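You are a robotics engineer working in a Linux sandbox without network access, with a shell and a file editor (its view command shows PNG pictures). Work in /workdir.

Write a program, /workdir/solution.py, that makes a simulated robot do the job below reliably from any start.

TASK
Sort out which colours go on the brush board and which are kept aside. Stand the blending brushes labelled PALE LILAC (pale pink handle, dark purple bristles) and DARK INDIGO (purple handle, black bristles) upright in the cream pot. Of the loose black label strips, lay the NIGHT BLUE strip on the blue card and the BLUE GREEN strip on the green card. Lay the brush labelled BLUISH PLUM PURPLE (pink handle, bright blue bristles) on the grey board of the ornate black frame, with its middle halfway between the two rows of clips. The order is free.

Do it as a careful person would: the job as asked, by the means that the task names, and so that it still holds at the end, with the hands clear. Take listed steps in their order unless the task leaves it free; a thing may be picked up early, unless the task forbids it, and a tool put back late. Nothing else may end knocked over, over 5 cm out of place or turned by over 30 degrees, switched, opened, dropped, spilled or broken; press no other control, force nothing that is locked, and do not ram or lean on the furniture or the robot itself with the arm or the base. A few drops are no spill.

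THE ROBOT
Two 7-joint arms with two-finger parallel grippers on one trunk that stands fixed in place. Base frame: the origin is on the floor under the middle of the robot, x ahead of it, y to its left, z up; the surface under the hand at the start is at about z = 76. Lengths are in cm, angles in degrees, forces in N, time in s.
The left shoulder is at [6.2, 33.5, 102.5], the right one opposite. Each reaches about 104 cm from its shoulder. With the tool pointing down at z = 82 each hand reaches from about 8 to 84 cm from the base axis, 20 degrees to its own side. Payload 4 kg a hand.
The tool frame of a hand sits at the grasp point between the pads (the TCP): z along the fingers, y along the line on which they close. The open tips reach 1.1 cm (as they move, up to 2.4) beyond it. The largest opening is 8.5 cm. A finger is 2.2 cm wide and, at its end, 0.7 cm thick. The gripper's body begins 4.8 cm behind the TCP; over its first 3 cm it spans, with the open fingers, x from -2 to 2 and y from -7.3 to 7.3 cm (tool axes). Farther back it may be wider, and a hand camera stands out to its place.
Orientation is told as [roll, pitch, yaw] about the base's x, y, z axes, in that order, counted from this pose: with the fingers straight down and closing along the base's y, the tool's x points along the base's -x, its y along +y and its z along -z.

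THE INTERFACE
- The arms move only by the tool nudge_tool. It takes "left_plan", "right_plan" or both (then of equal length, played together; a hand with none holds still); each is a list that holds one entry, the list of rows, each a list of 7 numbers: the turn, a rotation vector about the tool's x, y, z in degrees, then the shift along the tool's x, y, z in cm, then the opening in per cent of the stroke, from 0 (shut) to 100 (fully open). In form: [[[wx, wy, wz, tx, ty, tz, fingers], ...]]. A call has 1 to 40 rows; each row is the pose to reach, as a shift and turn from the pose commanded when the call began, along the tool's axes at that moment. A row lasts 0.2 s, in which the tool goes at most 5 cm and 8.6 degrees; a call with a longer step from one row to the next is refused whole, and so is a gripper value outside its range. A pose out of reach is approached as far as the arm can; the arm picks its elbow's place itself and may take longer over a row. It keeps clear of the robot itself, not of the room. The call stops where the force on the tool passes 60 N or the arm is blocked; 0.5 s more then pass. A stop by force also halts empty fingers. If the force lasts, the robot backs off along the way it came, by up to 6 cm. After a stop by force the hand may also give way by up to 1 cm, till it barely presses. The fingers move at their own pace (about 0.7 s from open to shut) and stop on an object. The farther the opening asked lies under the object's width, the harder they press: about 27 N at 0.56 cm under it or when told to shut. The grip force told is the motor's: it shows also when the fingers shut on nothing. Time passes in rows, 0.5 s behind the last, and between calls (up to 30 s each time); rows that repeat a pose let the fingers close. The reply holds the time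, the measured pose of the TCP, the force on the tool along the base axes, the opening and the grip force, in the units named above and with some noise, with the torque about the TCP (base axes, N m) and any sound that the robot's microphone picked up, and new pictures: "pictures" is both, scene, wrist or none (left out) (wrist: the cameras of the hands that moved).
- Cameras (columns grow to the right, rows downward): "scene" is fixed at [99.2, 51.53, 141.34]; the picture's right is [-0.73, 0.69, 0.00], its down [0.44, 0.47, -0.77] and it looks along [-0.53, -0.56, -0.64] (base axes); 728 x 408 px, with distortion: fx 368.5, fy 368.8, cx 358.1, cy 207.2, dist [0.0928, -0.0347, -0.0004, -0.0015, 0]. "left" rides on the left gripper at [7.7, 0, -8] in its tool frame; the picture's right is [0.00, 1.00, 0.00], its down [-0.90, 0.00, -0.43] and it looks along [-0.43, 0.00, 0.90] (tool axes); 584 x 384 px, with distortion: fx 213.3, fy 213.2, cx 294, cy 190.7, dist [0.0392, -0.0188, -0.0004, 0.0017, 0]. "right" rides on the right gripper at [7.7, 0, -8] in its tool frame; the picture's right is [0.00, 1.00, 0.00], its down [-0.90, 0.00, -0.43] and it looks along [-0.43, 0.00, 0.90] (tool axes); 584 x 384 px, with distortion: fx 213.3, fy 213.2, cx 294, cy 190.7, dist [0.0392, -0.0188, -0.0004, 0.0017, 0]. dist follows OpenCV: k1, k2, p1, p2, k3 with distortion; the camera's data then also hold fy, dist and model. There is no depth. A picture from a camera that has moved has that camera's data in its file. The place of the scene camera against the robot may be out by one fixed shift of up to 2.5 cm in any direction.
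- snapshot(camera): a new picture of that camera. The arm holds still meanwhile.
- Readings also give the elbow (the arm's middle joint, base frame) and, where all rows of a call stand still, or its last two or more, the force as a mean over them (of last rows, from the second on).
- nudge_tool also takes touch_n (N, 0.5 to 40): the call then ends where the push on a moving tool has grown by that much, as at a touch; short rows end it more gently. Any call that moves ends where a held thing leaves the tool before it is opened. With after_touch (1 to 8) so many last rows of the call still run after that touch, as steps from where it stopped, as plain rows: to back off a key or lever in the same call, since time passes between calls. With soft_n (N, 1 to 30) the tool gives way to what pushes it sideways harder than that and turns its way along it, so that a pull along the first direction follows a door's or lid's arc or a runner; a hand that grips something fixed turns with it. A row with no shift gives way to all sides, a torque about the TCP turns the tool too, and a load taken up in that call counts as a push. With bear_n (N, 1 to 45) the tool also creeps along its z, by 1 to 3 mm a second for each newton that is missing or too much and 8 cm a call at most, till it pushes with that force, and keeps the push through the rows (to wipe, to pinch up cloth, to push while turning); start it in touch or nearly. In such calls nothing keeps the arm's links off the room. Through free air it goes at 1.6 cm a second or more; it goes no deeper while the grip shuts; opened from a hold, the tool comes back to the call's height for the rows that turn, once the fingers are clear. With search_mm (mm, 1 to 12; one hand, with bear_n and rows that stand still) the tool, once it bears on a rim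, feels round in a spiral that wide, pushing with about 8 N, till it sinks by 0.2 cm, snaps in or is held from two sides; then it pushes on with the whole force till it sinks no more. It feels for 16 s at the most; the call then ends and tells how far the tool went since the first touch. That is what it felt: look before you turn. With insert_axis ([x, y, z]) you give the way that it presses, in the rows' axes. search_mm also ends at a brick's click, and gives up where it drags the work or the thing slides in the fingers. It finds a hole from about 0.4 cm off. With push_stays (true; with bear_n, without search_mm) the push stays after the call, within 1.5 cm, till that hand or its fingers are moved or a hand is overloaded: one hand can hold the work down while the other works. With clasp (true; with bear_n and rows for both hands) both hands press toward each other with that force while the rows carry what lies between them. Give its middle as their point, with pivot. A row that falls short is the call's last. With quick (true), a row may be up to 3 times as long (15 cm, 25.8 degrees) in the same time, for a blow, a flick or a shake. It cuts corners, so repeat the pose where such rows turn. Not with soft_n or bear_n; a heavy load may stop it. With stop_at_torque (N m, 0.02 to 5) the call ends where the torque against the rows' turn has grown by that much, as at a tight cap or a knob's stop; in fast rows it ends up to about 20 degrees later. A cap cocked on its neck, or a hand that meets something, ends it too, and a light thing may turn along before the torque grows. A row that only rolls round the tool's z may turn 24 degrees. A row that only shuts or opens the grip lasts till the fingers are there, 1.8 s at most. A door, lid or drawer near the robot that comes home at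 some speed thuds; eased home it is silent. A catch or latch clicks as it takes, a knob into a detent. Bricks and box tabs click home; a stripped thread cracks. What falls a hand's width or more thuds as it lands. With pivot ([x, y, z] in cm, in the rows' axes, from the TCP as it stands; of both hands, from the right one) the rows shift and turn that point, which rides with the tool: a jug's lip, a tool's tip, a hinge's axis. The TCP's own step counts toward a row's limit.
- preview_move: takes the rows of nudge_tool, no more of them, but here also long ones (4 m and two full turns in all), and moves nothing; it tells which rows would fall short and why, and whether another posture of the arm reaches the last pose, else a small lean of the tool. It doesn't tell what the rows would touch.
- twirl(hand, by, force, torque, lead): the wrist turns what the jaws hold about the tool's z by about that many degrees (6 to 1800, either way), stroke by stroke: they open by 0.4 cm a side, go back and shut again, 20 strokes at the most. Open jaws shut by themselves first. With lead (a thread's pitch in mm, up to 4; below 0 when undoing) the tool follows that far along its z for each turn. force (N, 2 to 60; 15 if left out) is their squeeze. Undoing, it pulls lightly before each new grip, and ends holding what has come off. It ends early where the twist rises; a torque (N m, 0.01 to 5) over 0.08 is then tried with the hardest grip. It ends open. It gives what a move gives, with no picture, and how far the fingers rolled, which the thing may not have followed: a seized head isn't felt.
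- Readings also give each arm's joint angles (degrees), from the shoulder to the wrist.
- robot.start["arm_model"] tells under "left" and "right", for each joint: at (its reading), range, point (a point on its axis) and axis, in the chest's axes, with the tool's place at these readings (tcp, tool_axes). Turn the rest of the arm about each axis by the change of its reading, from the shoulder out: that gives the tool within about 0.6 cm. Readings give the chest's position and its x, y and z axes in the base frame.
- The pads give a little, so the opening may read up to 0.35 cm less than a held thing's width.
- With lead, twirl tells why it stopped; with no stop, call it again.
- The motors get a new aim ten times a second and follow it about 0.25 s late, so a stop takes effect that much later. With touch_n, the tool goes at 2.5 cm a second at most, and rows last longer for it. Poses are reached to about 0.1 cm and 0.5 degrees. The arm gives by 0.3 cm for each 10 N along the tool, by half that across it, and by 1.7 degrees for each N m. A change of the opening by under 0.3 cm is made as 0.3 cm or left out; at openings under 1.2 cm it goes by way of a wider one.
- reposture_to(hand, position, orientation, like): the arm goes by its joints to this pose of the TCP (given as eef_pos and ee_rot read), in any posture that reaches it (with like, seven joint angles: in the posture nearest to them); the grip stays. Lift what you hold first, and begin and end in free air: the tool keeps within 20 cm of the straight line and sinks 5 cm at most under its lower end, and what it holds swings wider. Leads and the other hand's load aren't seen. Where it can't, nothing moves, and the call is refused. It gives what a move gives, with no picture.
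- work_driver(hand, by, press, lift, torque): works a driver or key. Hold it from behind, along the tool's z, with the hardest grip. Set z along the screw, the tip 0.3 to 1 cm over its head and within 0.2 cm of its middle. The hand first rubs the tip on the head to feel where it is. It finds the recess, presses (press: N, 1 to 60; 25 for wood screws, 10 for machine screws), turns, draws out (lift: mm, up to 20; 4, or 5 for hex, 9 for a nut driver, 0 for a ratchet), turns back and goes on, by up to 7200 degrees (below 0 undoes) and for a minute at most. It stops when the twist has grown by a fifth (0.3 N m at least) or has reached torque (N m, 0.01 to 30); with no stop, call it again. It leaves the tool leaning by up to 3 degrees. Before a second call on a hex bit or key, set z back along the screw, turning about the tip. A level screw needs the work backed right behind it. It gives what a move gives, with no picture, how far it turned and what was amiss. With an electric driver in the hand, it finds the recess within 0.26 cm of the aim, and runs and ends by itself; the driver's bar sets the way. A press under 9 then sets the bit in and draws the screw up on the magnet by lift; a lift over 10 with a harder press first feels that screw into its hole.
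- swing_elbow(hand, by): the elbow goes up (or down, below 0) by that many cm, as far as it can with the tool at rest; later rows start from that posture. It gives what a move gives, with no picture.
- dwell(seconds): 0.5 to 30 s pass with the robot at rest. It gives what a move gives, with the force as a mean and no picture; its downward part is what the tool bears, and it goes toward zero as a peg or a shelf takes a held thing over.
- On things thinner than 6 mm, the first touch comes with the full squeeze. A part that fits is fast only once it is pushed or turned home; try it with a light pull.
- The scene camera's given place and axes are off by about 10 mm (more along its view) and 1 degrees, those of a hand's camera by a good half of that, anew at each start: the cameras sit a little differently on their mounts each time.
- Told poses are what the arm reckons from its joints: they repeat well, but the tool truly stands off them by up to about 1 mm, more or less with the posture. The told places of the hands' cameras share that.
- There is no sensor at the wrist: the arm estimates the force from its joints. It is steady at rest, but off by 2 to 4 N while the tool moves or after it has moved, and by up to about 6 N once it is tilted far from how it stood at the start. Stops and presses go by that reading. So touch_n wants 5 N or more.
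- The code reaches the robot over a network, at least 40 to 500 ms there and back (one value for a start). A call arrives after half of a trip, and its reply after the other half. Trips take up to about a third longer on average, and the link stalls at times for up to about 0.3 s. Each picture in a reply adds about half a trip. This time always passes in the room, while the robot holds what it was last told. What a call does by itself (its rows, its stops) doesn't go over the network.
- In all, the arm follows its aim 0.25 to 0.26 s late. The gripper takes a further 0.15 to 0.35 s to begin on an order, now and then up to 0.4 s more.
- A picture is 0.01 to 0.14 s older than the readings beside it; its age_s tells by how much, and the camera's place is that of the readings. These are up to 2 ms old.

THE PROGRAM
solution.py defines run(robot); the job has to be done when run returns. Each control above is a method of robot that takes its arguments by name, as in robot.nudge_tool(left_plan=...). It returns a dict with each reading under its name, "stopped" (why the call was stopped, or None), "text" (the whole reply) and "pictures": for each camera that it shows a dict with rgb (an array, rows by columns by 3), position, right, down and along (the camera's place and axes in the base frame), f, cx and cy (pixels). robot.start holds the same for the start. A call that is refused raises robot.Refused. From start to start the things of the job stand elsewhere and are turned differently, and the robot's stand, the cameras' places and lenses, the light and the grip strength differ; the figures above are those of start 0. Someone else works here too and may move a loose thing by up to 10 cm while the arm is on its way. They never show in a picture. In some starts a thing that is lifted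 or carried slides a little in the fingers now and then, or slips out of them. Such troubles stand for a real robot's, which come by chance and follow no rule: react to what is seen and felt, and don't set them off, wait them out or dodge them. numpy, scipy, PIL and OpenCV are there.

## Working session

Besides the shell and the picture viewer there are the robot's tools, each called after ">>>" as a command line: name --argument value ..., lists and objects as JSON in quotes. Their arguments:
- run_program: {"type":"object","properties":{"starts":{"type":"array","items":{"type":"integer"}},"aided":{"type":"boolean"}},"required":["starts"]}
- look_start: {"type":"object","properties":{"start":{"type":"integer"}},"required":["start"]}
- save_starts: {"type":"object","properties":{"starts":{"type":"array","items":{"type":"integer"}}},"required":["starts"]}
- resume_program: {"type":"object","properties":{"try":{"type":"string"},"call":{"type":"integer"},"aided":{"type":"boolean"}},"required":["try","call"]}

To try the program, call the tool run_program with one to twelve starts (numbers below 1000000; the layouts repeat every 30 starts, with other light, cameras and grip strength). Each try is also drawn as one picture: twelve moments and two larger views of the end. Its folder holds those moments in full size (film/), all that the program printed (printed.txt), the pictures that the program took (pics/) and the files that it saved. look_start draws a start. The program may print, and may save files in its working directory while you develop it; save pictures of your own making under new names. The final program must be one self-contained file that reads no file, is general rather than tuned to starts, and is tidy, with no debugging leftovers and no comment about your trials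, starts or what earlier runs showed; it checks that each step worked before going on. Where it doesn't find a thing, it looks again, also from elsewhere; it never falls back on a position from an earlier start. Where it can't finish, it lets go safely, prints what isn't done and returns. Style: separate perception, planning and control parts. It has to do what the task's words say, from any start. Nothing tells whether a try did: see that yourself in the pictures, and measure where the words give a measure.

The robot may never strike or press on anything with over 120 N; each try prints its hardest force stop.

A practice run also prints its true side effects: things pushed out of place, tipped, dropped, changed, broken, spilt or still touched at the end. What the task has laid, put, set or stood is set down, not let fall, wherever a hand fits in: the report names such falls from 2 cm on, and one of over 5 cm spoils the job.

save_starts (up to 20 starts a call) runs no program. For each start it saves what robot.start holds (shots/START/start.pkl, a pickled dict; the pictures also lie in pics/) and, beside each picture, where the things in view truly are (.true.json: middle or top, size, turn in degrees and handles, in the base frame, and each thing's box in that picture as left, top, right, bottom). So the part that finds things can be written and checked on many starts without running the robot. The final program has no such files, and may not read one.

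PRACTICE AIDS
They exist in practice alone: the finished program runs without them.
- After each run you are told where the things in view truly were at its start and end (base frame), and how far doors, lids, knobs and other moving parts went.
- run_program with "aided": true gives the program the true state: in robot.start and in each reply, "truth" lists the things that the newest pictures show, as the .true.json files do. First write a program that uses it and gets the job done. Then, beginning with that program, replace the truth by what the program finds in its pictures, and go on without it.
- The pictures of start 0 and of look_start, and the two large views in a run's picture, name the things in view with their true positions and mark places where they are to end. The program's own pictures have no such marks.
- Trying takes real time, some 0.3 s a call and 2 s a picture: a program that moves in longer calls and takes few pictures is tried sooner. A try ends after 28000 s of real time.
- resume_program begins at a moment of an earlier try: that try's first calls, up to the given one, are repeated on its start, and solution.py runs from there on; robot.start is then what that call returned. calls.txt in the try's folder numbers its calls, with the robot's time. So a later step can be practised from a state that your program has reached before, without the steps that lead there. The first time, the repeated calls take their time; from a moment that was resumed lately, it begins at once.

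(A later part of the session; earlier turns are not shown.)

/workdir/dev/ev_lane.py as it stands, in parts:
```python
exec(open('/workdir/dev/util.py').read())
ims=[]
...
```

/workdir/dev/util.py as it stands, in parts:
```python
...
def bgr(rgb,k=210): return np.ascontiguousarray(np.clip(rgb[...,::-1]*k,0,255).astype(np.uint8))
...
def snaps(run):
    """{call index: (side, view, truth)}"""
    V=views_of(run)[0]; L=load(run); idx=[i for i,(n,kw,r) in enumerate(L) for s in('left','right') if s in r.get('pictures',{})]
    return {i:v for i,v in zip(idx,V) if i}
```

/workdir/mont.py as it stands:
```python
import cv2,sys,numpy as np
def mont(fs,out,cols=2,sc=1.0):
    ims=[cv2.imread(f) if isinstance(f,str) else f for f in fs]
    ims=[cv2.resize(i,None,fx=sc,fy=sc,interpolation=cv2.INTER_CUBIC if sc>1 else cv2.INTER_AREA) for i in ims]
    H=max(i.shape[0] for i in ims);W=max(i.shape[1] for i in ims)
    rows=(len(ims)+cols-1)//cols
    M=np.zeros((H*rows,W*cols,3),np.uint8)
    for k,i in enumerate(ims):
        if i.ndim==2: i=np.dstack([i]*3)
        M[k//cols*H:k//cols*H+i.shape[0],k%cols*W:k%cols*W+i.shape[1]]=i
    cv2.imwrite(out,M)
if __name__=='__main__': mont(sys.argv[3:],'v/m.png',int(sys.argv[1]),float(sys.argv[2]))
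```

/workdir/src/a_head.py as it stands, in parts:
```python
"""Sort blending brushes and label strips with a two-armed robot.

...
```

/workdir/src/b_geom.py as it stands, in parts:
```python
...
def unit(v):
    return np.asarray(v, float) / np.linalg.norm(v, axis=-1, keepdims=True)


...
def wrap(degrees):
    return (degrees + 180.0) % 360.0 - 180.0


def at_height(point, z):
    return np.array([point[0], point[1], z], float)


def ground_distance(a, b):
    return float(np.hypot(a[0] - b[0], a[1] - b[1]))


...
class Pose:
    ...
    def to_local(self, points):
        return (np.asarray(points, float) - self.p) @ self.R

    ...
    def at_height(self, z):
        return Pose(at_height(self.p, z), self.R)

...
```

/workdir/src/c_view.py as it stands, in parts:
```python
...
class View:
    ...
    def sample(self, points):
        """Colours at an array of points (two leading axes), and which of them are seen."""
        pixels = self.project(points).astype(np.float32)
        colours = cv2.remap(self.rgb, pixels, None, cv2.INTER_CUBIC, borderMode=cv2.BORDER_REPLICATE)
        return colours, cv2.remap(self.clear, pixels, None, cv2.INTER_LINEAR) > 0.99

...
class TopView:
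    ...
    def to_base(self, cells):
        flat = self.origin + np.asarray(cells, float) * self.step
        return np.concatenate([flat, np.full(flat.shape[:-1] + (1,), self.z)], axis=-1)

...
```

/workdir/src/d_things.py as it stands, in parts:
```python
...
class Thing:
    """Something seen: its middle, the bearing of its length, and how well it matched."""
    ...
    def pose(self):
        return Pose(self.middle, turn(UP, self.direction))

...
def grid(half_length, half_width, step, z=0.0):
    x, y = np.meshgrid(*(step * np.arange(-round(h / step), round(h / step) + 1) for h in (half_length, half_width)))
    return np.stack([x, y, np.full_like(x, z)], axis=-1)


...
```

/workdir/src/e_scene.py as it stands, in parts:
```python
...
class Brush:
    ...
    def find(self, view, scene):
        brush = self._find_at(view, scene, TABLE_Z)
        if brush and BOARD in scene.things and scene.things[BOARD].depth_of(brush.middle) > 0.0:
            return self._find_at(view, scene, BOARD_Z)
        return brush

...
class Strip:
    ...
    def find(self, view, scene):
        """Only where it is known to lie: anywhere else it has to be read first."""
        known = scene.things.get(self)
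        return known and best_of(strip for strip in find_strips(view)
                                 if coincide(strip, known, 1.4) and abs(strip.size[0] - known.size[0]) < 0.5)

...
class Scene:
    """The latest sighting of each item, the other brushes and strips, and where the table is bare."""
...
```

```bash
cd /workdir && cat > dev/ev_fallen.py <<'EOF'
"""Close views of rolled-over brushes: what the finder says."""
exec(open('/workdir/dev/util.py').read())
items={k.name[:4]:k for k in STEPS if isinstance(k,Brush)}; ims=[]
for run in sys.argv[1:]:
    seen={}; out=[]
    for i,(s,v,T) in snaps(run).items():
        if v.opening<8: continue
        for t in T:
            if t['name']!='blending brush' or t['tilt']<8 or t['centre'][2]>80: continue
            d=v.camera.p-t['centre']
            if np.linalg.norm(d)>27 or unit(d)[2]<.9: continue
            key=tuple(np.round(t['centre'][:2])); seen[key]=seen.get(key,0)+1
            if seen[key]>2: continue
            true=Thing(np.array(t['centre']),t['yaw'],BRUSH_SIZE); sc=Scene(); sc.handled=set(items.values())
            sc.bystanders=[Thing(at_height(o['centre'],76),o['yaw'],BRUSH_SIZE) for o in T if o['name']=='blending brush' and o is not t]
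            F=[(k,b) for k,it in items.items() if (b:=it.find(v,sc)) and ground_distance(b.middle,true.middle)<4 and abs(true.pose.to_local(b.middle)[1])<1.6]
            out.append(f"{i} t{t['tilt']} "+' '.join('%s%s/%d'%(k[0],np.round(true.pose.to_local(b.middle)[:2],1).tolist(),wrap(b.direction-true.direction)) for k,b in F))
            if seen[key]==1:
                im=bgr(v.sample(true.pose.to_base(grid(10,4,.06)))[0]); cv2.putText(im,f"{run[-2:]} {i} t{t['tilt']}",(2,14),0,.5,(0,0,255)); ims.append(im)
    print(run[5:],' | '.join(out))
mont(ims[:30],'v/m.png',5,1.0)
EOF
python3 dev/ev_fallen.py runs/025_* runs/024_start18
```

```text
025_start21 
025_start23 85 t84 B[0.9, 0.3]/6 | 88 t84  | 192 t84  | 195 t84 B[1.1, 0.5]/7 | 816 t84 B[-1.7, 0.7]/-3 P[-1.7, 0.7]/-3 | 877 t84 B[-1.7, 0.8]/-3 P[-1.7, 0.8]/-3
025_start24 243 t83 D[-0.3, -0.5]/6 | 246 t83 D[-0.4, -0.5]/6 | 265 t83 D[-0.4, -0.6]/6 | 289 t173 D[0.1, -0.1]/0 | 292 t173 D[-0.0, -0.2]/0 | 325 t173 D[0.1, -0.0]/0 | 333 t173 D[-0.0, 0.0]/0
025_start27 84 t173  | 99 t173 B[0.0, -0.0]/0 P[0.0, -0.0]/0 | 131 t173 B[-0.3, -0.0]/0 P[-0.3, -0.0]/0 | 437 t173 B[-0.4, -0.0]/0 P[-0.4, -0.0]/0
025_start28 268 t173  | 271 t173 B[-0.1, -0.1]/0 P[-0.1, -0.1]/0 | 307 t85 B[1.5, 0.7]/175 P[1.5, 0.7]/175 | 310 t85 B[1.2, 0.4]/174 P[1.2, 0.4]/174 | 442 t85 B[1.0, -0.3]/-174 P[1.0, -0.3]/-174 | 445 t85  | 477 t85 B[1.4, -0.3]/-174 P[1.4, -0.3]/-174 | 486 t85 B[1.1, -0.4]/-174 P[1.1, -0.4]/-174 | 502 t85 B[1.1, -0.4]/-174 P[1.1, -0.4]/-174 | 505 t85 B[1.1, -0.4]/-174 P[1.1, -0.4]/-174 | 598 t85 B[1.1, -0.5]/-175 P[1.1, -0.5]/-175 | 607 t85 B[1.1, -0.4]/-174 P[1.1, -0.4]/-174 | 653 t85 B[1.2, -0.4]/-174 P[1.2, -0.4]/-174 | 656 t85 B[1.2, -0.4]/-174 P[1.2, -0.4]/-174 | 742 t85 B[1.3, -0.4]/-174 P[1.3, -0.4]/-174 | 751 t85 B[1.2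, -0.5]/-175 P[1.2, -0.5]/-175
024_start18 54 t10 B[-0.3, -0.2]/2 | 57 t10 B[-0.0, -0.0]/0 | 474 t12 B[-0.1, 0.0]/1 P[-0.1, 0.0]/1 | 477 t12 B[-0.1, 0.1]/1 P[-0.1, 0.1]/1 | 496 t12 B[-0.0, 0.0]/1 P[-0.0, 0.0]/1 | 499 t12 B[-0.0, 0.0]/0 P[-0.0, 0.0]/1
```

View /workdir/v/m.png

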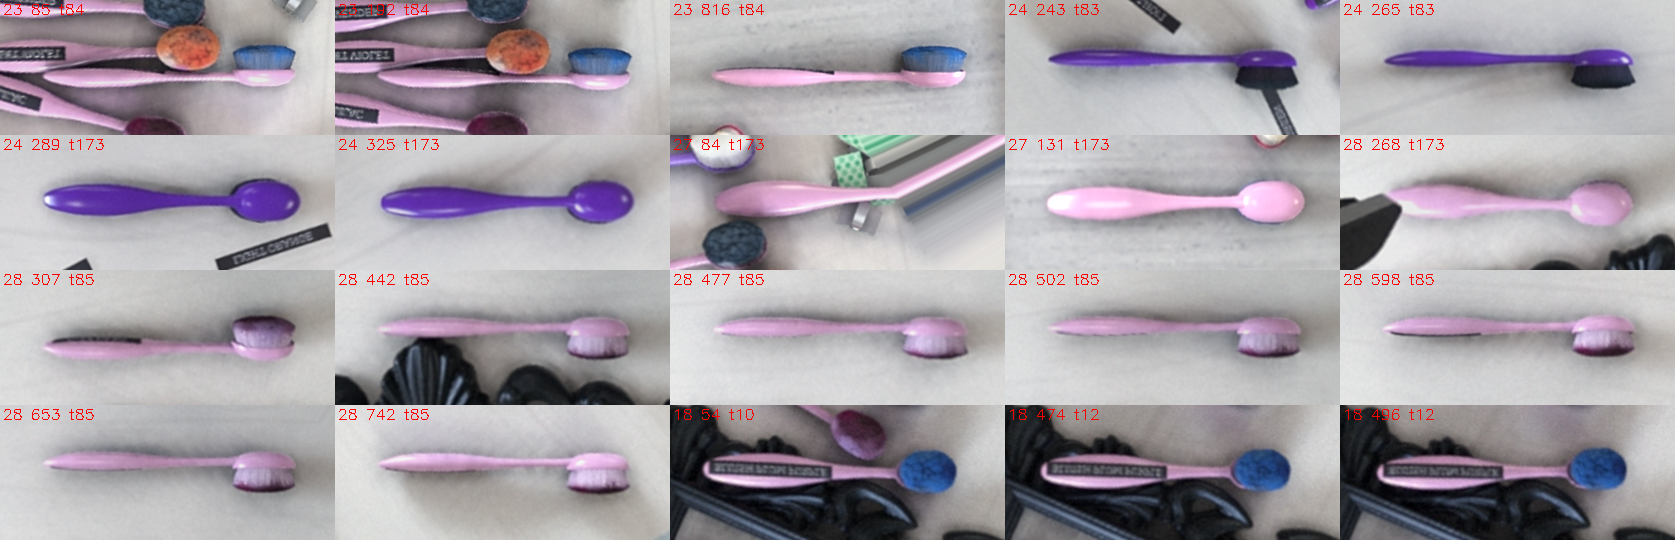

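```bash
cd /workdir; wc -l src/*.py; cat src/a_head.py src/b_geom.py src/c_view.py
```

```text
   19 src/a_head.py
  102 src/b_geom.py
  165 src/c_view.py
  458 src/d_things.py
  160 src/e_scene.py
   99 src/g_kin.py
  359 src/h_plan.py
  239 src/m_control.py
  404 src/p_job.py
 2005 total
"""Sort blending brushes and label strips with a two-armed robot.

Parts: geometry, perception (pictures to things), planning (things to poses),
control (poses to robot calls) and the job, which ties them together.
Lengths are in cm and angles in degrees, in the base frame unless said otherwise.
"""
import collections
import contextlib
import functools
import itertools
import warnings
from dataclasses import dataclass, replace
from typing import Callable

import cv2
import numpy as np
from scipy import ndimage, optimize, spatial
from scipy.spatial.transform import Rotation

# ======================================================================
# Geometry
# ======================================================================

TABLE_Z = 76.0
WORK_AREA = ((14.0, -62.0), (104.0, 62.0))
UP = np.array([0.0, 0.0, 1.0])
TOOL_DOWN = np.diag([-1.0, 1.0, -1.0])
PAD_AXIS = np.array([0.0, 1.0, 0.0])
FULL_OPENING = 8.5
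FINGER_WIDTH = 2.2
FINGER_THICKNESS = 0.7


def unit(v):
    return np.asarray(v, float) / np.linalg.norm(v, axis=-1, keepdims=True)


def turn(axis, degrees):
    return cv2.Rodrigues(np.asarray(axis, float) * np.radians(degrees))[0]


def heading(degrees):
    return np.array([np.cos(np.radians(degrees)), np.sin(np.radians(degrees)), 0.0])


def bearing(v):
    return float(np.degrees(np.arctan2(v[1], v[0])))


def wrap(degrees):
    return (degrees + 180.0) % 360.0 - 180.0


def at_height(point, z):
    return np.array([point[0], point[1], z], float)


def ground_distance(a, b):
    return float(np.hypot(a[0] - b[0], a[1] - b[1]))


def tool_axes(facing, pitch=0.0):
    """Fingers down, the camera towards `facing`, the fingers pitched that way too."""
    return turn(UP, facing - 180.0) @ turn([0, 1, 0], pitch) @ TOOL_DOWN


def tip_reach(opening):
    """How far the fingertips, which swing on links, stand beyond the TCP."""
    return float(np.sqrt(5.7 ** 2 - ((opening - 1.2) / 2) ** 2) - 3.3)


@dataclass(eq=False)
class Pose:
    p: np.ndarray
    R: np.ndarray

    def __matmul__(self, other):
        return Pose(self.p + self.R @ other.p, self.R @ other.R)

    def inverse(self):
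        return Pose(-self.R.T @ self.p, self.R.T)

    def to_base(self, points):
        return np.asarray(points, float) @ self.R.T + self.p

    def to_local(self, points):
        return (np.asarray(points, float) - self.p) @ self.R

    def shifted(self, by):
        return Pose(self.p + by, self.R)

    def raised(self, by):
        return self.shifted(by * UP)

    def backed(self, by):
        return self.shifted(-by * self.R[:, 2])

    def at_height(self, z):
        return Pose(at_height(self.p, z), self.R)

    def pointed(self, along):
        """The pose turned by the least angle that lays its z along a nearby direction."""
        axis = np.cross(self.R[:, 2], unit(along))
        return Pose(self.p, Rotation.from_quat([*axis, 1.0 + self.R[:, 2] @ unit(along)]).as_matrix() @ self.R)

    def turn_to(self, other):
        return Rotation.from_matrix(self.R.T @ other.R).as_rotvec(degrees=True)

    def gap_to(self, other):
        return np.linalg.norm(other.p - self.p), np.linalg.norm(self.turn_to(other))

    def towards(self, other, share):
        step = Rotation.from_rotvec(share * self.turn_to(other), degrees=True).as_matrix()
        return Pose(self.p + share * (other.p - self.p), self.R @ step)


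def pose_with(local_point, at, axes):
    """The tool pose with these axes that brings a point riding with the tool to `at`."""
    return Pose(np.asarray(at, float) - axes @ np.asarray(local_point, float), axes)


# ======================================================================
# Perception: cameras
# ======================================================================

CAMERA_ON_TOOL = np.array([7.7, 0.0, -8.0])


def disc(radius):
    size = 2 * int(round(radius)) + 1
    return cv2.getStructuringElement(cv2.MORPH_ELLIPSE, (size, size))


def ramp(values, zero, one):
    return np.clip((values - zero) / (one - zero), 0.0, 1.0)


def plane_points(area, z, step):
    x, y = np.meshgrid(*(np.arange(low, high, step) for low, high in zip(*area)))
    return np.stack([x, y, np.full_like(x, z)], axis=-1)


class View:
    """One picture of a hand camera; its colours are scaled so that the table is white."""

    def __init__(self, picture, tool, opening, mount, load=None):
        axes = np.column_stack([picture["right"], picture["down"], picture["along"]])
        self.told = Pose(np.array(picture["position"], float), Rotation.from_matrix(axes).as_matrix())
        self.camera = self.told @ mount
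        self.tool, self.opening = tool, opening
        self.focal = np.array([picture["f"], picture.get("fy", picture["f"])])
        self.middle = np.array([picture["cx"], picture["cy"]])
        self.dist = np.array(picture.get("dist", np.zeros(5)), float)
        rgb = np.asarray(picture["rgb"], np.float32)
        self.clear = self._clear_of_gripper(rgb.shape[:2], load)
        pixels = rgb[self.clear > 0]
        pale = pixels[np.ptp(pixels, axis=1) <= 0.25 * pixels.max(axis=1)]
        pale = pale if len(pale) else pixels
        bright = pale[pale[:, 0] >= np.percentile(pale[:, 0], 50)]
        unclipped = bright[bright.max(axis=1) <= max(250, np.percentile(bright.max(axis=1), 20))]
        white = np.maximum(np.median(unclipped, axis=0), 1.0)
        self.rgb = np.minimum(rgb / white, np.float32(255.0 / white.max()))

    def _clear_of_gripper(self, shape, load):
        inner, tip = self.opening / 2, tip_reach(self.opening)
        boxes = [[(-1.5, 1.5), (inner - 0.5, inner + 1.3), (tip - 4.5, tip + 0.4)],
                 [(-1.6, 1.6), (inner - 0.5, inner + 2.0), (tip - 5.5, tip - 1.8)],
                 [(-2.3, 2.1), (inner - 1.5, 8.0), (-7.0, tip - 4.7)]]
        parts = [np.array(list(itertools.product(*box))) * [1, side, 1] for box in boxes for side in (1, -1)]
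        clear = np.ones(shape, np.float32)
        for part in parts + ([] if load is None else [load]):
            outline = self.project(self.tool.to_base(part), clip=False)
            cv2.fillConvexPoly(clear, cv2.convexHull(outline.astype(np.int32)), 0.0)
        clear[int(0.85 * shape[0]):] = 0.0
        return clear

    def project(self, points, clip=True):
        local = self.camera.to_local(points)
        depth = np.maximum(local[..., 2], 1e-3)
        x, y = local[..., 0] / depth, local[..., 1] / depth
        k1, k2, p1, p2, k3 = self.dist
        beyond = x * x + y * y > 2.9
        r2 = np.minimum(x * x + y * y, 2.9)
        radial = 1 + r2 * (k1 + r2 * (k2 + r2 * k3))
        bent = np.stack([x * radial + 2 * p1 * x * y + p2 * (r2 + 2 * x * x),
                         y * radial + p1 * (r2 + 2 * y * y) + 2 * p2 * x * y], axis=-1)
        pixels = bent * self.focal + self.middle
        return np.where(beyond[..., None] & clip, -100.0, pixels)

    def rays(self, pixels):
        bent = (np.reshape(pixels, (-1, 1, 2)) - self.middle) / self.focal
        until = (cv2.TERM_CRITERIA_COUNT, 30, 0)
        flat = cv2.undistortPointsIter(bent, np.eye(3), self.dist, None, None, until)[:, 0]
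        return unit(np.c_[flat, np.ones(len(flat))] @ self.camera.R.T)

    def sample(self, points):
        """Colours at an array of points (two leading axes), and which of them are seen."""
        pixels = self.project(points).astype(np.float32)
        colours = cv2.remap(self.rgb, pixels, None, cv2.INTER_CUBIC, borderMode=cv2.BORDER_REPLICATE)
        return colours, cv2.remap(self.clear, pixels, None, cv2.INTER_LINEAR) > 0.99

    def sees(self, points):
        return bool(self.sample(np.reshape(points, (1, -1, 3)))[1].all())

    def footprint(self, z):
        """The part of the work area, at height z, that the picture shows steeply enough."""
        rows, columns = self.clear.shape
        rays = self.rays(np.array(list(itertools.product(np.linspace(0, columns, 9), np.linspace(0, 0.85 * rows, 7)))))
        spots = self.camera.p + rays * (self.camera.p[2] - z) / np.maximum(-rays[:, 2:], 0.48)
        spots = np.clip(spots[:, :2], *WORK_AREA)
        return spots.min(axis=0) - 1.0, spots.max(axis=0) + 1.0


class TopView:
    """A view redrawn on a level plane: columns run along x, rows along y."""

    def __init__(self, view, z, step, area=None):
        area = view.footprint(z) if area is None else area
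        self.origin, self.z, self.step = np.array(area[0], float), z, step
        self.points = plane_points(area, z, step)
        self.rgb, self.seen = view.sample(self.points)
        self.grey = self.rgb.mean(axis=2)

    def to_base(self, cells):
        flat = self.origin + np.asarray(cells, float) * self.step
        return np.concatenate([flat, np.full(flat.shape[:-1] + (1,), self.z)], axis=-1)

    def blobs(self, mask, least_area, whole=True):
        """The cells (column, row) of each patch of the mask; with `whole`, of those seen all round."""
        labels, _ = ndimage.label(mask & self.seen)
        edge = ndimage.binary_dilation(~self.seen, iterations=2, border_value=1)
        cut = set(np.unique(labels[edge])) if whole else ()
        for label, box in enumerate(ndimage.find_objects(labels), 1):
            rows, columns = np.nonzero(labels[box] == label)
            if label not in cut and len(rows) * self.step ** 2 >= least_area:
                yield np.c_[columns + box[1].start, rows + box[0].start]


def matched_pixels(first, second, step=0.12, patch=10, search=22):
    """Pixels of the same corners in two views."""
    tops = [TopView(view, TABLE_Z + 0.5, step, WORK_AREA) for view in (first, second)]
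    greys = [cv2.GaussianBlur(top.grey, (0, 0), 0.8) for top in tops]
    usable = ndimage.minimum_filter(tops[0].seen & tops[1].seen, 2 * patch + 9)
    wide = patch + search
    usable &= np.pad(np.ones(np.array(usable.shape) - 2 * wide, bool), wide)
    corners = cv2.goodFeaturesToTrack(greys[0], 150, 0.03, 8, mask=usable.astype(np.uint8), blockSize=7)
    pairs = []
    for x, y in ([] if corners is None else corners[:, 0].astype(int)):
        likeness = cv2.matchTemplate(greys[1][y - wide:y + wide + 1, x - wide:x + wide + 1],
                                     greys[0][y - patch:y + patch + 1, x - patch:x + patch + 1],
                                     cv2.TM_CCOEFF_NORMED)
        _, peak, _, (u, v) = cv2.minMaxLoc(likeness)
        if peak > 0.88 and 0 < u < 2 * search and 0 < v < 2 * search:
            fine = [(c - a) / (2 * max(2 * b - a - c, 1e-6))
                    for a, b, c in (likeness[v, u - 1:u + 2], likeness[v - 1:v + 2, u])]
            there = np.array([x + u - search, y + v - search]) + fine
            pairs.append([first.project(tops[0].to_base((x, y))), second.project(tops[1].to_base(there))])
    return np.reshape(pairs, (-1, 2, 2))


def fit_mount(views):
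    """The camera's true pose against its told one: rays to one corner have to meet."""
    bundles = []
    for first, second in itertools.combinations(views, 2):
        if np.linalg.norm(first.told.p - second.told.p) > 4.0:
            pairs = matched_pixels(first, second)
            if len(pairs):
                bundles.append([(view.told, view.rays(pairs[:, k]) @ view.camera.R)
                                for k, view in enumerate((first, second))])

    def mount_of(x):
        return Pose(x[:3], Rotation.from_rotvec(x[3:], degrees=True).as_matrix())

    def misses(x):
        mount, found = mount_of(x), [0.02 * x]
        for (told_a, rays_a), (told_b, rays_b) in bundles:
            a, b = told_a @ mount, told_b @ mount
            found.append(unit(np.cross(rays_a @ a.R.T, rays_b @ b.R.T)) @ (a.p - b.p))
        return np.concatenate(found)

    x = np.zeros(6)
    for scale in (0.3, 0.04):
        x = optimize.least_squares(misses, x, loss="cauchy", f_scale=scale).x
    return mount_of(x)
```

```bash
cd /workdir; cat src/d_things.py
```

```text
# ======================================================================
# Perception: things
# ======================================================================


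@dataclass(frozen=True)
class Colour:
    """Ranges of hue, saturation and value."""

    hue: tuple
    saturation: tuple
    value: tuple

    def covers(self, rgb):
        hue, saturation, value = np.moveaxis(cv2.cvtColor(np.float32(rgb), cv2.COLOR_RGB2HSV), -1, 0)
        return (((hue - self.hue[0]) % 360 <= self.hue[1] - self.hue[0])
                & (saturation >= self.saturation[0]) & (saturation <= self.saturation[1])
                & (value >= self.value[0]) & (value <= self.value[1]))


PINK = Colour((285, 335), (0.08, 0.45), (0.45, 2.0))
PURPLE = Colour((240, 285), (0.2, 1.0), (0.25, 2.0))
DARK_PURPLE = Colour((285, 345), (0.28, 0.8), (0.15, 0.6))
BLACK = Colour((0, 360), (0.0, 0.45), (0.0, 0.38))
BRIGHT_BLUE = Colour((205, 230), (0.55, 1.0), (0.4, 1.2))
CARD_BLUE = Colour((185, 213), (0.08, 0.35), (0.45, 1.4))
CARD_GREEN = Colour((85, 135), (0.11, 0.45), (0.4, 1.3))
SHADED_CREAM = Colour((-30, 80), (0.015, 0.27), (0.1, 0.75))
TABLE_WHITE = Colour((0, 360), (0.0, 0.08), (0.62, 2.0))

BRUSH_SIZE = (14.9, 2.6)
HANDLE_OUTLINE = np.array([  # place along the brush from its middle, and half the width there
    [-7.45, -7.15, -6.45, -5.45, -4.15, -2.95, -1.95, -0.95, 0.05, 1.55, 3.55],
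    [0.1, 0.42, 0.68, 0.87, 0.95, 0.88, 0.73, 0.53, 0.4, 0.3, 0.3]])
HANDLE_HEIGHT = 0.5
FOOT = np.array([-BRUSH_SIZE[0] / 2, 0.0, HANDLE_HEIGHT])
NECK = np.array([2.0, 0.0, HANDLE_HEIGHT])
HEAD = np.array([5.6, 0.0, 1.5])
STRIP_WIDTH = 0.9
STRIP_Z = TABLE_Z + 0.12
LETTER_HEIGHT = 0.47
LETTER_PITCH = 0.415
POT_RADIUS = 4.45
POT_WALL = 0.35
RIM_Z = TABLE_Z + 10.0
POT_FLOOR_Z = TABLE_Z + 0.6
BOARD_Z = TABLE_Z + 0.9


@dataclass(eq=False)
class Thing:
    """Something seen: its middle, the bearing of its length, and how well it matched."""

    middle: np.ndarray
    direction: float
    size: tuple
    score: float = 0.0

    @property
    def pose(self):
        return Pose(self.middle, turn(UP, self.direction))

    def corners(self, margin=0.0):
        half = np.array([*self.size, 0.0]) / 2 + [margin, margin, 0.0]
        return self.pose.to_base(half * [[1, 1, 0], [-1, 1, 0], [-1, -1, 0], [1, -1, 0]])

    def depth_of(self, points):
        """How far the points lie inside the outline; below zero, outside it."""
        return (np.array(self.size) / 2 - np.abs(self.pose.to_local(points)[..., :2])).min(axis=-1)

    def adjusted(self, along=0.0, across=0.0, degrees=0.0):
        return replace(self, middle=self.pose.to_base([along, across, 0.0]), direction=self.direction + degrees)


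@dataclass(eq=False)
class Board(Thing):
    """The grey board; the lane is the part between its two rows of clips, and runs along them."""

    lane: Thing = None


def coincide(first, second, within):
    """Whether two sightings have their ends in the same places, either way round."""
    turned = abs(np.sin(np.radians(first.direction - second.direction))) * first.size[0] / 2
    return max(ground_distance(first.middle, second.middle), turned) < within


def is_same(first, second):
    return first.size[1] == second.size[1] and coincide(first, second, 1.2)


def is_strip(thing):
    return thing.size[1] == STRIP_WIDTH


def grid(half_length, half_width, step, z=0.0):
    x, y = np.meshgrid(*(step * np.arange(-round(h / step), round(h / step) + 1) for h in (half_length, half_width)))
    return np.stack([x, y, np.full_like(x, z)], axis=-1)


def peaks(top, response, least, apart):
    """The cells (row, column) where the response peaks, the strongest first."""
    highest = ndimage.maximum_filter(response, 2 * int(apart / top.step) + 1)
    cells = np.argwhere((response >= highest) & (response > least))
    return sorted(map(tuple, cells), key=lambda cell: -response[cell])


def pattern_peaks(top, image, pattern, radius, directions, least):
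    """Middles and directions at which a pattern of weights fits the top view's image."""
    offsets = grid(radius, radius, top.step)
    best, best_direction = np.zeros_like(image), np.zeros_like(image)
    for direction in directions:
        response = cv2.filter2D(image, -1, pattern(offsets @ turn(UP, direction)), borderType=cv2.BORDER_CONSTANT)
        best_direction[response > best] = direction
        np.maximum(best, response, out=best)
    return [(top.points[cell], float(best_direction[cell])) for cell in peaks(top, best, least, 0.6)[:40]]


def balanced(inside, outside):
    return np.float32(inside / inside.sum() - outside / outside.sum())


def refined(thing, rate):
    """The thing shifted and turned a little, to where it rates best."""
    simplex = np.vstack([np.zeros(3), np.diag([0.3, 0.15, 2.0])])
    best = optimize.minimize(lambda x: -rate(thing.adjusted(*x)), simplex[0], method="Nelder-Mead",
                             bounds=[(-1.5, 1.5), (-1.5, 1.5), (-10, 10)],
                             options={"initial_simplex": simplex, "xatol": 0.02, "fatol": 1e-3})
    return replace(thing.adjusted(*best.x), score=-best.fun)


def distinct(things, margin):
    """The things, best first, without those whose middle lies on a better one."""
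    kept = []
    for thing in sorted(things, key=lambda thing: -thing.score):
        if all(other.depth_of(thing.middle) < margin for other in kept):
            kept.append(thing)
    return kept


def best_of(things):
    return max(things, key=lambda thing: thing.score, default=None)


# ---------------------------------------------------------------- brushes

def handle_tint(rgb):
    """How pink or purple the colours are, from 0 to 1."""
    return ramp(np.minimum(rgb[..., 2], (rgb[..., 0] + rgb[..., 2]) / 2) - rgb[..., 1], 0.04, 0.14)


def handle_pattern(points):
    along, across = points[..., 0], np.abs(points[..., 1])
    beyond = np.maximum(across - np.interp(along, *HANDLE_OUTLINE), FOOT[0] - along)
    label = (across < 0.5) & (along > -7.1) & (along < -0.2)
    weight = (along < 3.3) * np.where(along > -0.5, 2.0, 1.0)
    return balanced(ramp(beyond, 0.1, -0.1) * ~label * weight, ramp(np.abs(beyond - 0.4), 0.35, 0.15) * weight ** 2)


@functools.lru_cache(maxsize=None)
def handle_probes():
    points = grid(8.4, 1.8, 0.1, HANDLE_HEIGHT)
    weights = handle_pattern(points)
    return points[weights != 0][None], weights[weights != 0]


def handle_match(view, brush):
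    points, weights = handle_probes()
    colours, seen = view.sample(brush.pose.to_base(points))
    return float(np.sum(weights * handle_tint(colours) * seen))


def fit_brushes(view, rough, rate):
    """The rough brushes fitted to where they rate best; only those seen from end to end."""
    fitted = distinct([refined(brush, rate) for brush in rough], 0.3)
    return [brush for brush in fitted if view.sees(brush.pose.to_base(np.linspace(FOOT, HEAD, 8)))]


@functools.lru_cache(maxsize=None)
def find_handles(view, floor):
    """All brushes with a pink or purple handle, taken to lie at the height `floor`."""
    top = TopView(view, floor + HANDLE_HEIGHT, 0.2)
    rough = pattern_peaks(top, handle_tint(top.rgb) * top.seen, handle_pattern, 8.4, range(0, 360, 4), 0.25)
    rough = [Thing(at_height(middle, floor), direction, BRUSH_SIZE) for middle, direction in rough]
    return [brush for brush in fit_brushes(view, rough, functools.partial(handle_match, view)) if brush.score > 0.3]


def has_handle(view, brush, colour):
    colours, _ = view.sample(brush.pose.to_base(grid(5.0, 0.4, 0.1, HANDLE_HEIGHT) - [2.0, 0.0, 0.0]))
    tint = handle_tint(colours)
    return np.sum(tint * colour.covers(colours)) > 0.5 * np.sum(tint)


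def bristle_share(view, brush, colour):
    colours, _ = view.sample(brush.pose.to_base(grid(1.3, 0.9, 0.1) + HEAD))
    return float(colour.covers(colours).mean())


def find_brush(view, floor, handle, bristles):
    """A patch of the bristles' colour from which a handle of the right colour leads off."""
    def rate(brush):
        return handle_match(view, brush) * min(bristle_share(view, brush, bristles), 0.8)

    top, rough = TopView(view, floor + HEAD[2], 0.2), []
    radius = np.linalg.norm(grid(2.6, 2.6, top.step), axis=2)
    patch = balanced(ramp(radius, 1.8, 0.8), np.abs(radius - 2.3) < 0.3)
    for cell in peaks(top, cv2.filter2D(np.float32(bristles.covers(top.rgb) & top.seen), -1, patch), 0.3, 1.0)[:20]:
        head = at_height(top.points[cell], floor)
        brush = max((Thing(head - HEAD[0] * heading(way), way, BRUSH_SIZE) for way in range(0, 360, 2)),
                    key=functools.partial(handle_match, view))
        if handle_match(view, brush) > 0.15 and has_handle(view, brush, handle):
            rough.append(brush)
    return best_of(brush for brush in fit_brushes(view, rough, rate)
                   if handle_match(view, brush) > 0.33 and bristle_share(view, brush, bristles) > 0.5)


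def brush_is_there(view, brush, bristles):
    """Whether neck and bristles show where they should, for a view in which the fingers hide the rest."""
    neck = handle_tint(view.sample(brush.pose.to_base(grid(1.0, 0.3, 0.1) + NECK))[0])
    return neck.mean() > 0.25 and bristle_share(view, brush, bristles) > 0.4


def measure_swing(view, held):
    """How far a brush has swung between the pads, away from the pose `held` in the tool's frame."""
    along = np.r_[FOOT[0]:-7.0:0.03, -7.0:-2.0:0.15]
    edge = np.c_[along, np.interp(along, *HANDLE_OUTLINE), np.full_like(along, HANDLE_HEIGHT)]
    outline = held.to_base(np.vstack([edge[::-1] * [1, -1, 1], edge]))

    def rate(swing):
        pixels = view.project(view.tool.to_base(outline @ turn(PAD_AXIS, swing).T), clip=False)
        across = unit(np.gradient(pixels, axis=0))[:, ::-1] * [1, -1]
        pixels = pixels + np.arange(-2, 3)[:, None, None] * [1, 0]
        sides = [cv2.remap(view.rgb, np.float32(pixels + side * across), None, cv2.INTER_LINEAR) for side in (1, -1)]
        return ramp(np.linalg.norm(sides[0] - sides[1], axis=2), 0.0, 0.25).mean(axis=1).max() - 0.001 * abs(swing)

    return max(range(-35, 36), key=rate)


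# ---------------------------------------------------------------- strips

def strip_pattern(points):
    along, beyond = np.abs(points[..., 0]) < 2.8, np.abs(points[..., 1]) - STRIP_WIDTH / 2
    return balanced(ramp(beyond, 0.05, -0.1) * along, ramp(np.abs(beyond - 0.3), 0.3, 0.15) * along)


def measure_strip(view, strip):
    """The strip fitted to its long edges and its ends, or None if it is no loose black strip."""
    edges = np.array([[(x, y, 0.0) for x in np.linspace(-2.6, 2.6, 40)] for y in (-0.54, 0.54, -0.36, 0.36)])

    def edge_contrast(fit):
        grey = view.sample(fit.pose.to_base(edges))[0].mean(axis=(1, 2))
        return float(grey[:2].mean() - grey[2:].mean())

    strip, step = refined(strip, edge_contrast), 0.025
    points = grid(7.0, 0.33, step)
    profile = ndimage.gaussian_filter1d(view.sample(strip.pose.to_base(points))[0].mean(axis=2).min(axis=0), 2)
    beside = view.sample(strip.pose.to_base(edges[:2] * [1.0, 1.35, 1.0]))[0]
    ground, centre = np.median(beside.mean(axis=2)), len(profile) // 2
    black = np.median(profile[centre - 80:centre + 80])
    plain = (beside.mean(axis=2) > 0.55) & (np.ptp(beside, axis=2) < 0.26) & (handle_tint(beside) < 0.1)
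    if black > 0.72 * ground or plain.mean() < 0.6:
        return None
    runs, _ = ndimage.label(ndimage.binary_closing(profile < (ground + black) / 2, iterations=4))
    if not runs[centre]:
        return None
    slope, ends = np.gradient(profile), []
    for cell, sign in zip(np.flatnonzero(runs == runs[centre])[[0, -1]], (-1, 1)):
        near = slice(max(cell - 8, 0), cell + 9)
        ends.append(np.average(points[0, near, 0], weights=np.maximum(sign * slope[near], 1e-6) ** 2))
    strip = replace(strip.adjusted(along=np.mean(ends)), size=(ends[1] - ends[0], STRIP_WIDTH))
    colour = view.sample(strip.pose.to_base(grid(2.0, 0.3, 0.1)))[0].mean(axis=(0, 1))
    return strip if 4.5 < strip.size[0] < 9.5 and np.ptp(colour) < 0.16 and view.sees(strip.corners(0.2)) else None


@functools.lru_cache(maxsize=None)
def find_strips(view):
    """All loose black strips, whatever they read."""
    top = TopView(view, STRIP_Z, 0.15)
    ground = cv2.morphologyEx(top.grey, cv2.MORPH_CLOSE, disc(1.2 / top.step))
    dark = ramp(top.grey / np.maximum(ground, 0.01), 0.9, 0.6) * (ground > 0.5) * top.seen
    dark *= np.ptp(top.rgb, axis=2) < 0.2
    rough = pattern_peaks(top, dark, strip_pattern, 3.2, range(0, 180, 6), 0.5)
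    strips = [measure_strip(view, Thing(middle, direction, (6.0, STRIP_WIDTH))) for middle, direction in rough]
    return distinct([strip for strip in strips if strip], 0.0)


@functools.lru_cache(maxsize=None)
def lettering(text, width, step):
    """The text drawn as on a strip, and the columns that each of its words takes."""
    canvas, starts = np.zeros((160, 90 * len(text)), np.uint8), [0]
    for word in text.split():
        cv2.putText(canvas, word, (starts[-1] + 6, 120), cv2.FONT_HERSHEY_COMPLEX, 3.0, 255, 4)
        starts.append(np.flatnonzero(canvas.any(axis=0))[-1] + 12)
    x, y, w, h = cv2.boundingRect(canvas)
    size, margin = (round(width / step), round(LETTER_HEIGHT / step)), round(0.25 / step)
    ink = cv2.resize(np.float32(canvas[y:y + h, x:x + w]) / 255, size, interpolation=cv2.INTER_AREA)
    cuts = [0, *(margin + (start - x) * size[0] // w for start in starts[1:-1]), None]
    return np.pad(ink, [(round(0.05 / step),) * 2, (margin,) * 2]), list(map(slice, cuts, cuts[1:]))


def printed_face(view, strip, step):
    """The strip's face as a grey picture, straightened where the strip curls."""
    points = grid(strip.size[0] / 2 - 0.3, 0.36, step)

    def grey(across):
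        return view.sample(strip.pose.to_base(points + [0.0, across, 0.0]))[0].mean(axis=2)

    fit = ndimage.gaussian_filter1d(grey(0.56) + grey(-0.56) - grey(0.36) - grey(-0.36), 0.2 / step, axis=1)
    along, across = points[0, :, 0], points[:, 0, 1]
    points[..., 1] += np.polyval(np.polyfit(along, across[fit.argmax(axis=0)], 2), along)
    return grey(0.0)[::-1]


def reads_as(view, strip, text):
    """How well the worst word of the text matches the strip's print, from -1 to 1."""
    step = 0.025

    def strokes(image, blur):
        smooth = ndimage.gaussian_filter(image, blur / step, mode="nearest")
        return smooth - ndimage.gaussian_filter1d(smooth, 0.3 / step, axis=1, mode="nearest")

    printed = strokes(np.pad(printed_face(view, strip, step), [(0, 0), (12, 12)], mode="edge"), 0.025)
    blur = 0.9 * view.camera.to_local(strip.middle)[2] / view.focal[0]
    matches = [(-1.0, -1.0)]
    for stretch, image in itertools.product(np.arange(0.94, 1.065, 0.012), (printed, cv2.flip(printed, -1))):
        ink, words = lettering(text, stretch * LETTER_PITCH * len(text), step)
        if ink.shape[1] <= image.shape[1]:
            ink = strokes(ink, blur)
            _, whole, _, (x, y) = cv2.minMaxLoc(cv2.matchTemplate(image, ink, cv2.TM_CCOEFF_NORMED))
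            under = image[y:y + ink.shape[0], x:x + ink.shape[1]]
            matches.append((whole, min(np.corrcoef(under[:, w].ravel(), ink[:, w].ravel())[0, 1] for w in words)))
    return float(max(matches)[1])


# ---------------------------------------------------------------- cards, pot and board

def rectangle_round(top, cells):
    middle, (length, width), direction = cv2.minAreaRect(np.float32(cells))
    if length < width:
        length, width, direction = width, length, direction + 90.0
    return Thing(top.to_base(middle), direction, (length * top.step, width * top.step), len(cells) * top.step ** 2)


def find_card(view, colour):
    top = TopView(view, TABLE_Z, 0.15)
    mask = np.uint8(colour.covers(cv2.GaussianBlur(top.rgb, (0, 0), 1.5)) & top.seen)
    mask = cv2.morphologyEx(mask, cv2.MORPH_OPEN, disc(0.6 / top.step))
    mask = cv2.morphologyEx(mask, cv2.MORPH_CLOSE, disc(1.0 / top.step))
    cards = [rectangle_round(top, cells) for cells in top.blobs(mask > 0, 60.0)]
    return best_of(card for card in cards if card.size[0] < 20.0 and card.score > 0.75 * np.prod(card.size))


def card_is_there(view, card, colour):
    """Whether the colour ends along the card's outline, as far as that is seen."""
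    points = card.pose.to_base(grid(card.size[0] / 2 + 2.0, card.size[1] / 2 + 2.0, 0.2))
    colours, seen = view.sample(points)
    coloured, depth = colour.covers(cv2.blur(colours, (3, 3))), card.depth_of(points)
    inside, outside = seen & (np.abs(depth - 1.3) < 0.7), seen & (depth < -0.6)
    return np.sum(inside & ~coloured) <= 0.2 * inside.sum() and np.sum(outside & coloured) <= 0.15 * outside.sum()


def fit_rim(view, pot):
    """The pot fitted to the inner edge of its rim; the score is the share of the edge that fits."""
    ring = np.array([heading(angle) for angle in range(0, 360, 4)])
    radii = POT_RADIUS - POT_WALL + np.arange(-0.5, 0.4, 0.025)
    colours, seen = view.sample(pot.middle + radii[:, None, None] * ring)
    slopes = ndimage.gaussian_filter1d(colours.mean(axis=2), 3, axis=0, order=1, mode="nearest") / 0.025
    edges, sharp = radii[slopes.argmax(axis=0)], (slopes.max(axis=0) > 0.3) & seen.all(axis=0)

    def misses(x):
        return np.r_[(ring[:, :2] @ x[:2] + POT_RADIUS - POT_WALL + x[2] - edges)[sharp], x[2]]

    x = np.zeros(3)
    for scale in (0.2, 0.08):
        x = optimize.least_squares(misses, x, loss="cauchy", f_scale=scale).x
    return replace(pot, middle=pot.middle + x * [1, 1, 0], score=np.sum(np.abs(misses(x)) < 0.2) / len(ring))


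@functools.lru_cache(maxsize=None)
def find_pot(view):
    """The pot, with the middle of its rim."""
    top = TopView(view, RIM_Z, 0.15)
    cream = np.float32(SHADED_CREAM.covers(cv2.GaussianBlur(top.rgb, (0, 0), 1.5)) & top.seen)
    radius = np.linalg.norm(grid(5.0, 5.0, top.step), axis=2) - (POT_RADIUS - POT_WALL)
    filled = cv2.filter2D(cream, -1, np.float32(radius < 0) / np.sum(radius < 0))
    edged = cv2.filter2D(top.grey, -1, balanced(np.abs(radius - 0.17) < 0.17, np.abs(radius + 0.25) < 0.2))
    rough = [Thing(top.points[cell], 0.0, (2 * POT_RADIUS,) * 2)
             for cell in peaks(top, edged * (filled > 0.25), 0.15, 1.0)[:4]]
    pot = best_of(fit_rim(view, pot) for pot in rough)
    return pot if pot and pot.score > 0.55 else None


def leaning_axes(towards, lean):
    """Axes of a brush on its foot that leans the way its bristles face."""
    return turn(UP, towards + 180.0) @ turn([0, 1, 0], -90.0 - lean)


def standing_pose(pot, towards, lean):
    """The pose of a brush that stands on the pot's floor with its neck at the rim."""
    foot_radius = POT_RADIUS - POT_WALL - 0.55 - (RIM_Z - POT_FLOOR_Z) * np.tan(np.radians(lean))
    foot = at_height(pot.middle, POT_FLOOR_Z) + foot_radius * heading(towards)
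    return pose_with(FOOT, foot, leaning_axes(towards, lean))


def find_standing_brush(view, pot, handle, bristles):
    """The rough pose of a brush whose handle comes up from inside the pot and over its rim, or None."""
    top = TopView(view, RIM_Z, 0.1, (pot.middle[:2] - 9.0, pot.middle[:2] + 9.0))
    colours = cv2.blur(top.rgb, (3, 3))
    on_handle = replace(handle, saturation=(0.17, 1.0), value=(0.1, 2.0)).covers(colours)
    for cells in top.blobs(ndimage.binary_dilation(on_handle | bristles.covers(colours)), 2.0, whole=False):
        offsets = top.to_base(cells[on_handle[cells[:, 1], cells[:, 0]]]) - pot.middle
        radii = np.linalg.norm(offsets, axis=1)
        if np.sum(radii < POT_RADIUS - 0.7) * top.step ** 2 > 0.6:
            towards = bearing(offsets[radii > np.percentile(radii, 95) - 1.5].mean(axis=0))
            foot = np.percentile(offsets @ heading(towards), 2)
            return standing_pose(pot, towards, np.interp(foot, [-1.7, 1.7], [32.0, 5.0]))
    return None


def find_lane(view, board):
    """The part between two rows of colourless marks: what has colour is a brush, not a clip."""
    step = 0.1
    points = grid(board.size[0] / 2 - 1.5, board.size[1] / 2 - 1.5, step)
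    colours, seen = view.sample(board.pose.to_base(points))
    grey = np.uint8(np.clip(150 * cv2.GaussianBlur(colours.mean(axis=2), (0, 0), 1.0), 0, 255))
    colourful = ndimage.binary_dilation(np.ptp(cv2.blur(colours, (3, 3)), axis=2) > 0.14, disc(0.8 / step))
    marks = ramp(np.float32(cv2.absdiff(grey, cv2.medianBlur(grey, 51))), 8.0, 35.0) * (seen & ~colourful)
    lanes = []
    for axis, places in enumerate((points[0, :, 0], points[:, 0, 1])):
        bands = [band.sum(axis=axis) * step for band in np.array_split(marks, 5, axis=axis)]
        counts = np.median(ndimage.gaussian_filter1d(bands, 0.6 / step, mode="constant"), axis=0)
        first = np.argmax(counts)
        second = np.argmax(counts * (np.abs(places - places[first]) > 10.0))
        between = counts[min(first, second):max(first, second) + 1]
        middle = board.pose.to_base(np.eye(3)[axis] * (places[first] + places[second]) / 2)
        size = board.size[1 - axis], abs(places[first] - places[second])
        lanes.append(Thing(at_height(middle, BOARD_Z), board.direction + 90.0 * (1 - axis), size,
                           counts[second] - 2 * np.median(between)))
    return best_of(lane for lane in lanes if lane.score > 0.2)


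def find_board(view):
    """The biggest patch that the black frame runs round, if it has two rows of clips."""
    top = TopView(view, BOARD_Z + 0.6, 0.2)
    black = cv2.morphologyEx(np.uint8(top.grey < 0.4) & top.seen, cv2.MORPH_CLOSE, disc(0.6 / top.step))
    black = cv2.morphologyEx(black, cv2.MORPH_OPEN, disc(0.9 / top.step))
    patches = [rectangle_round(top, cells) for cells in top.blobs(black == 0, 400.0, whole=False)]

    def framed(patch):
        corners = patch.corners(1.0)
        colours, seen = view.sample(np.linspace(corners, np.roll(corners, 1, axis=0), 20))
        return np.mean((colours.mean(axis=2) < 0.4) & seen) > 0.55

    patch = best_of(patch for patch in patches if patch.size[0] < 50.0 and framed(patch))
    lane = patch and find_lane(view, patch)
    return lane and Board(**vars(patch), lane=lane)
```

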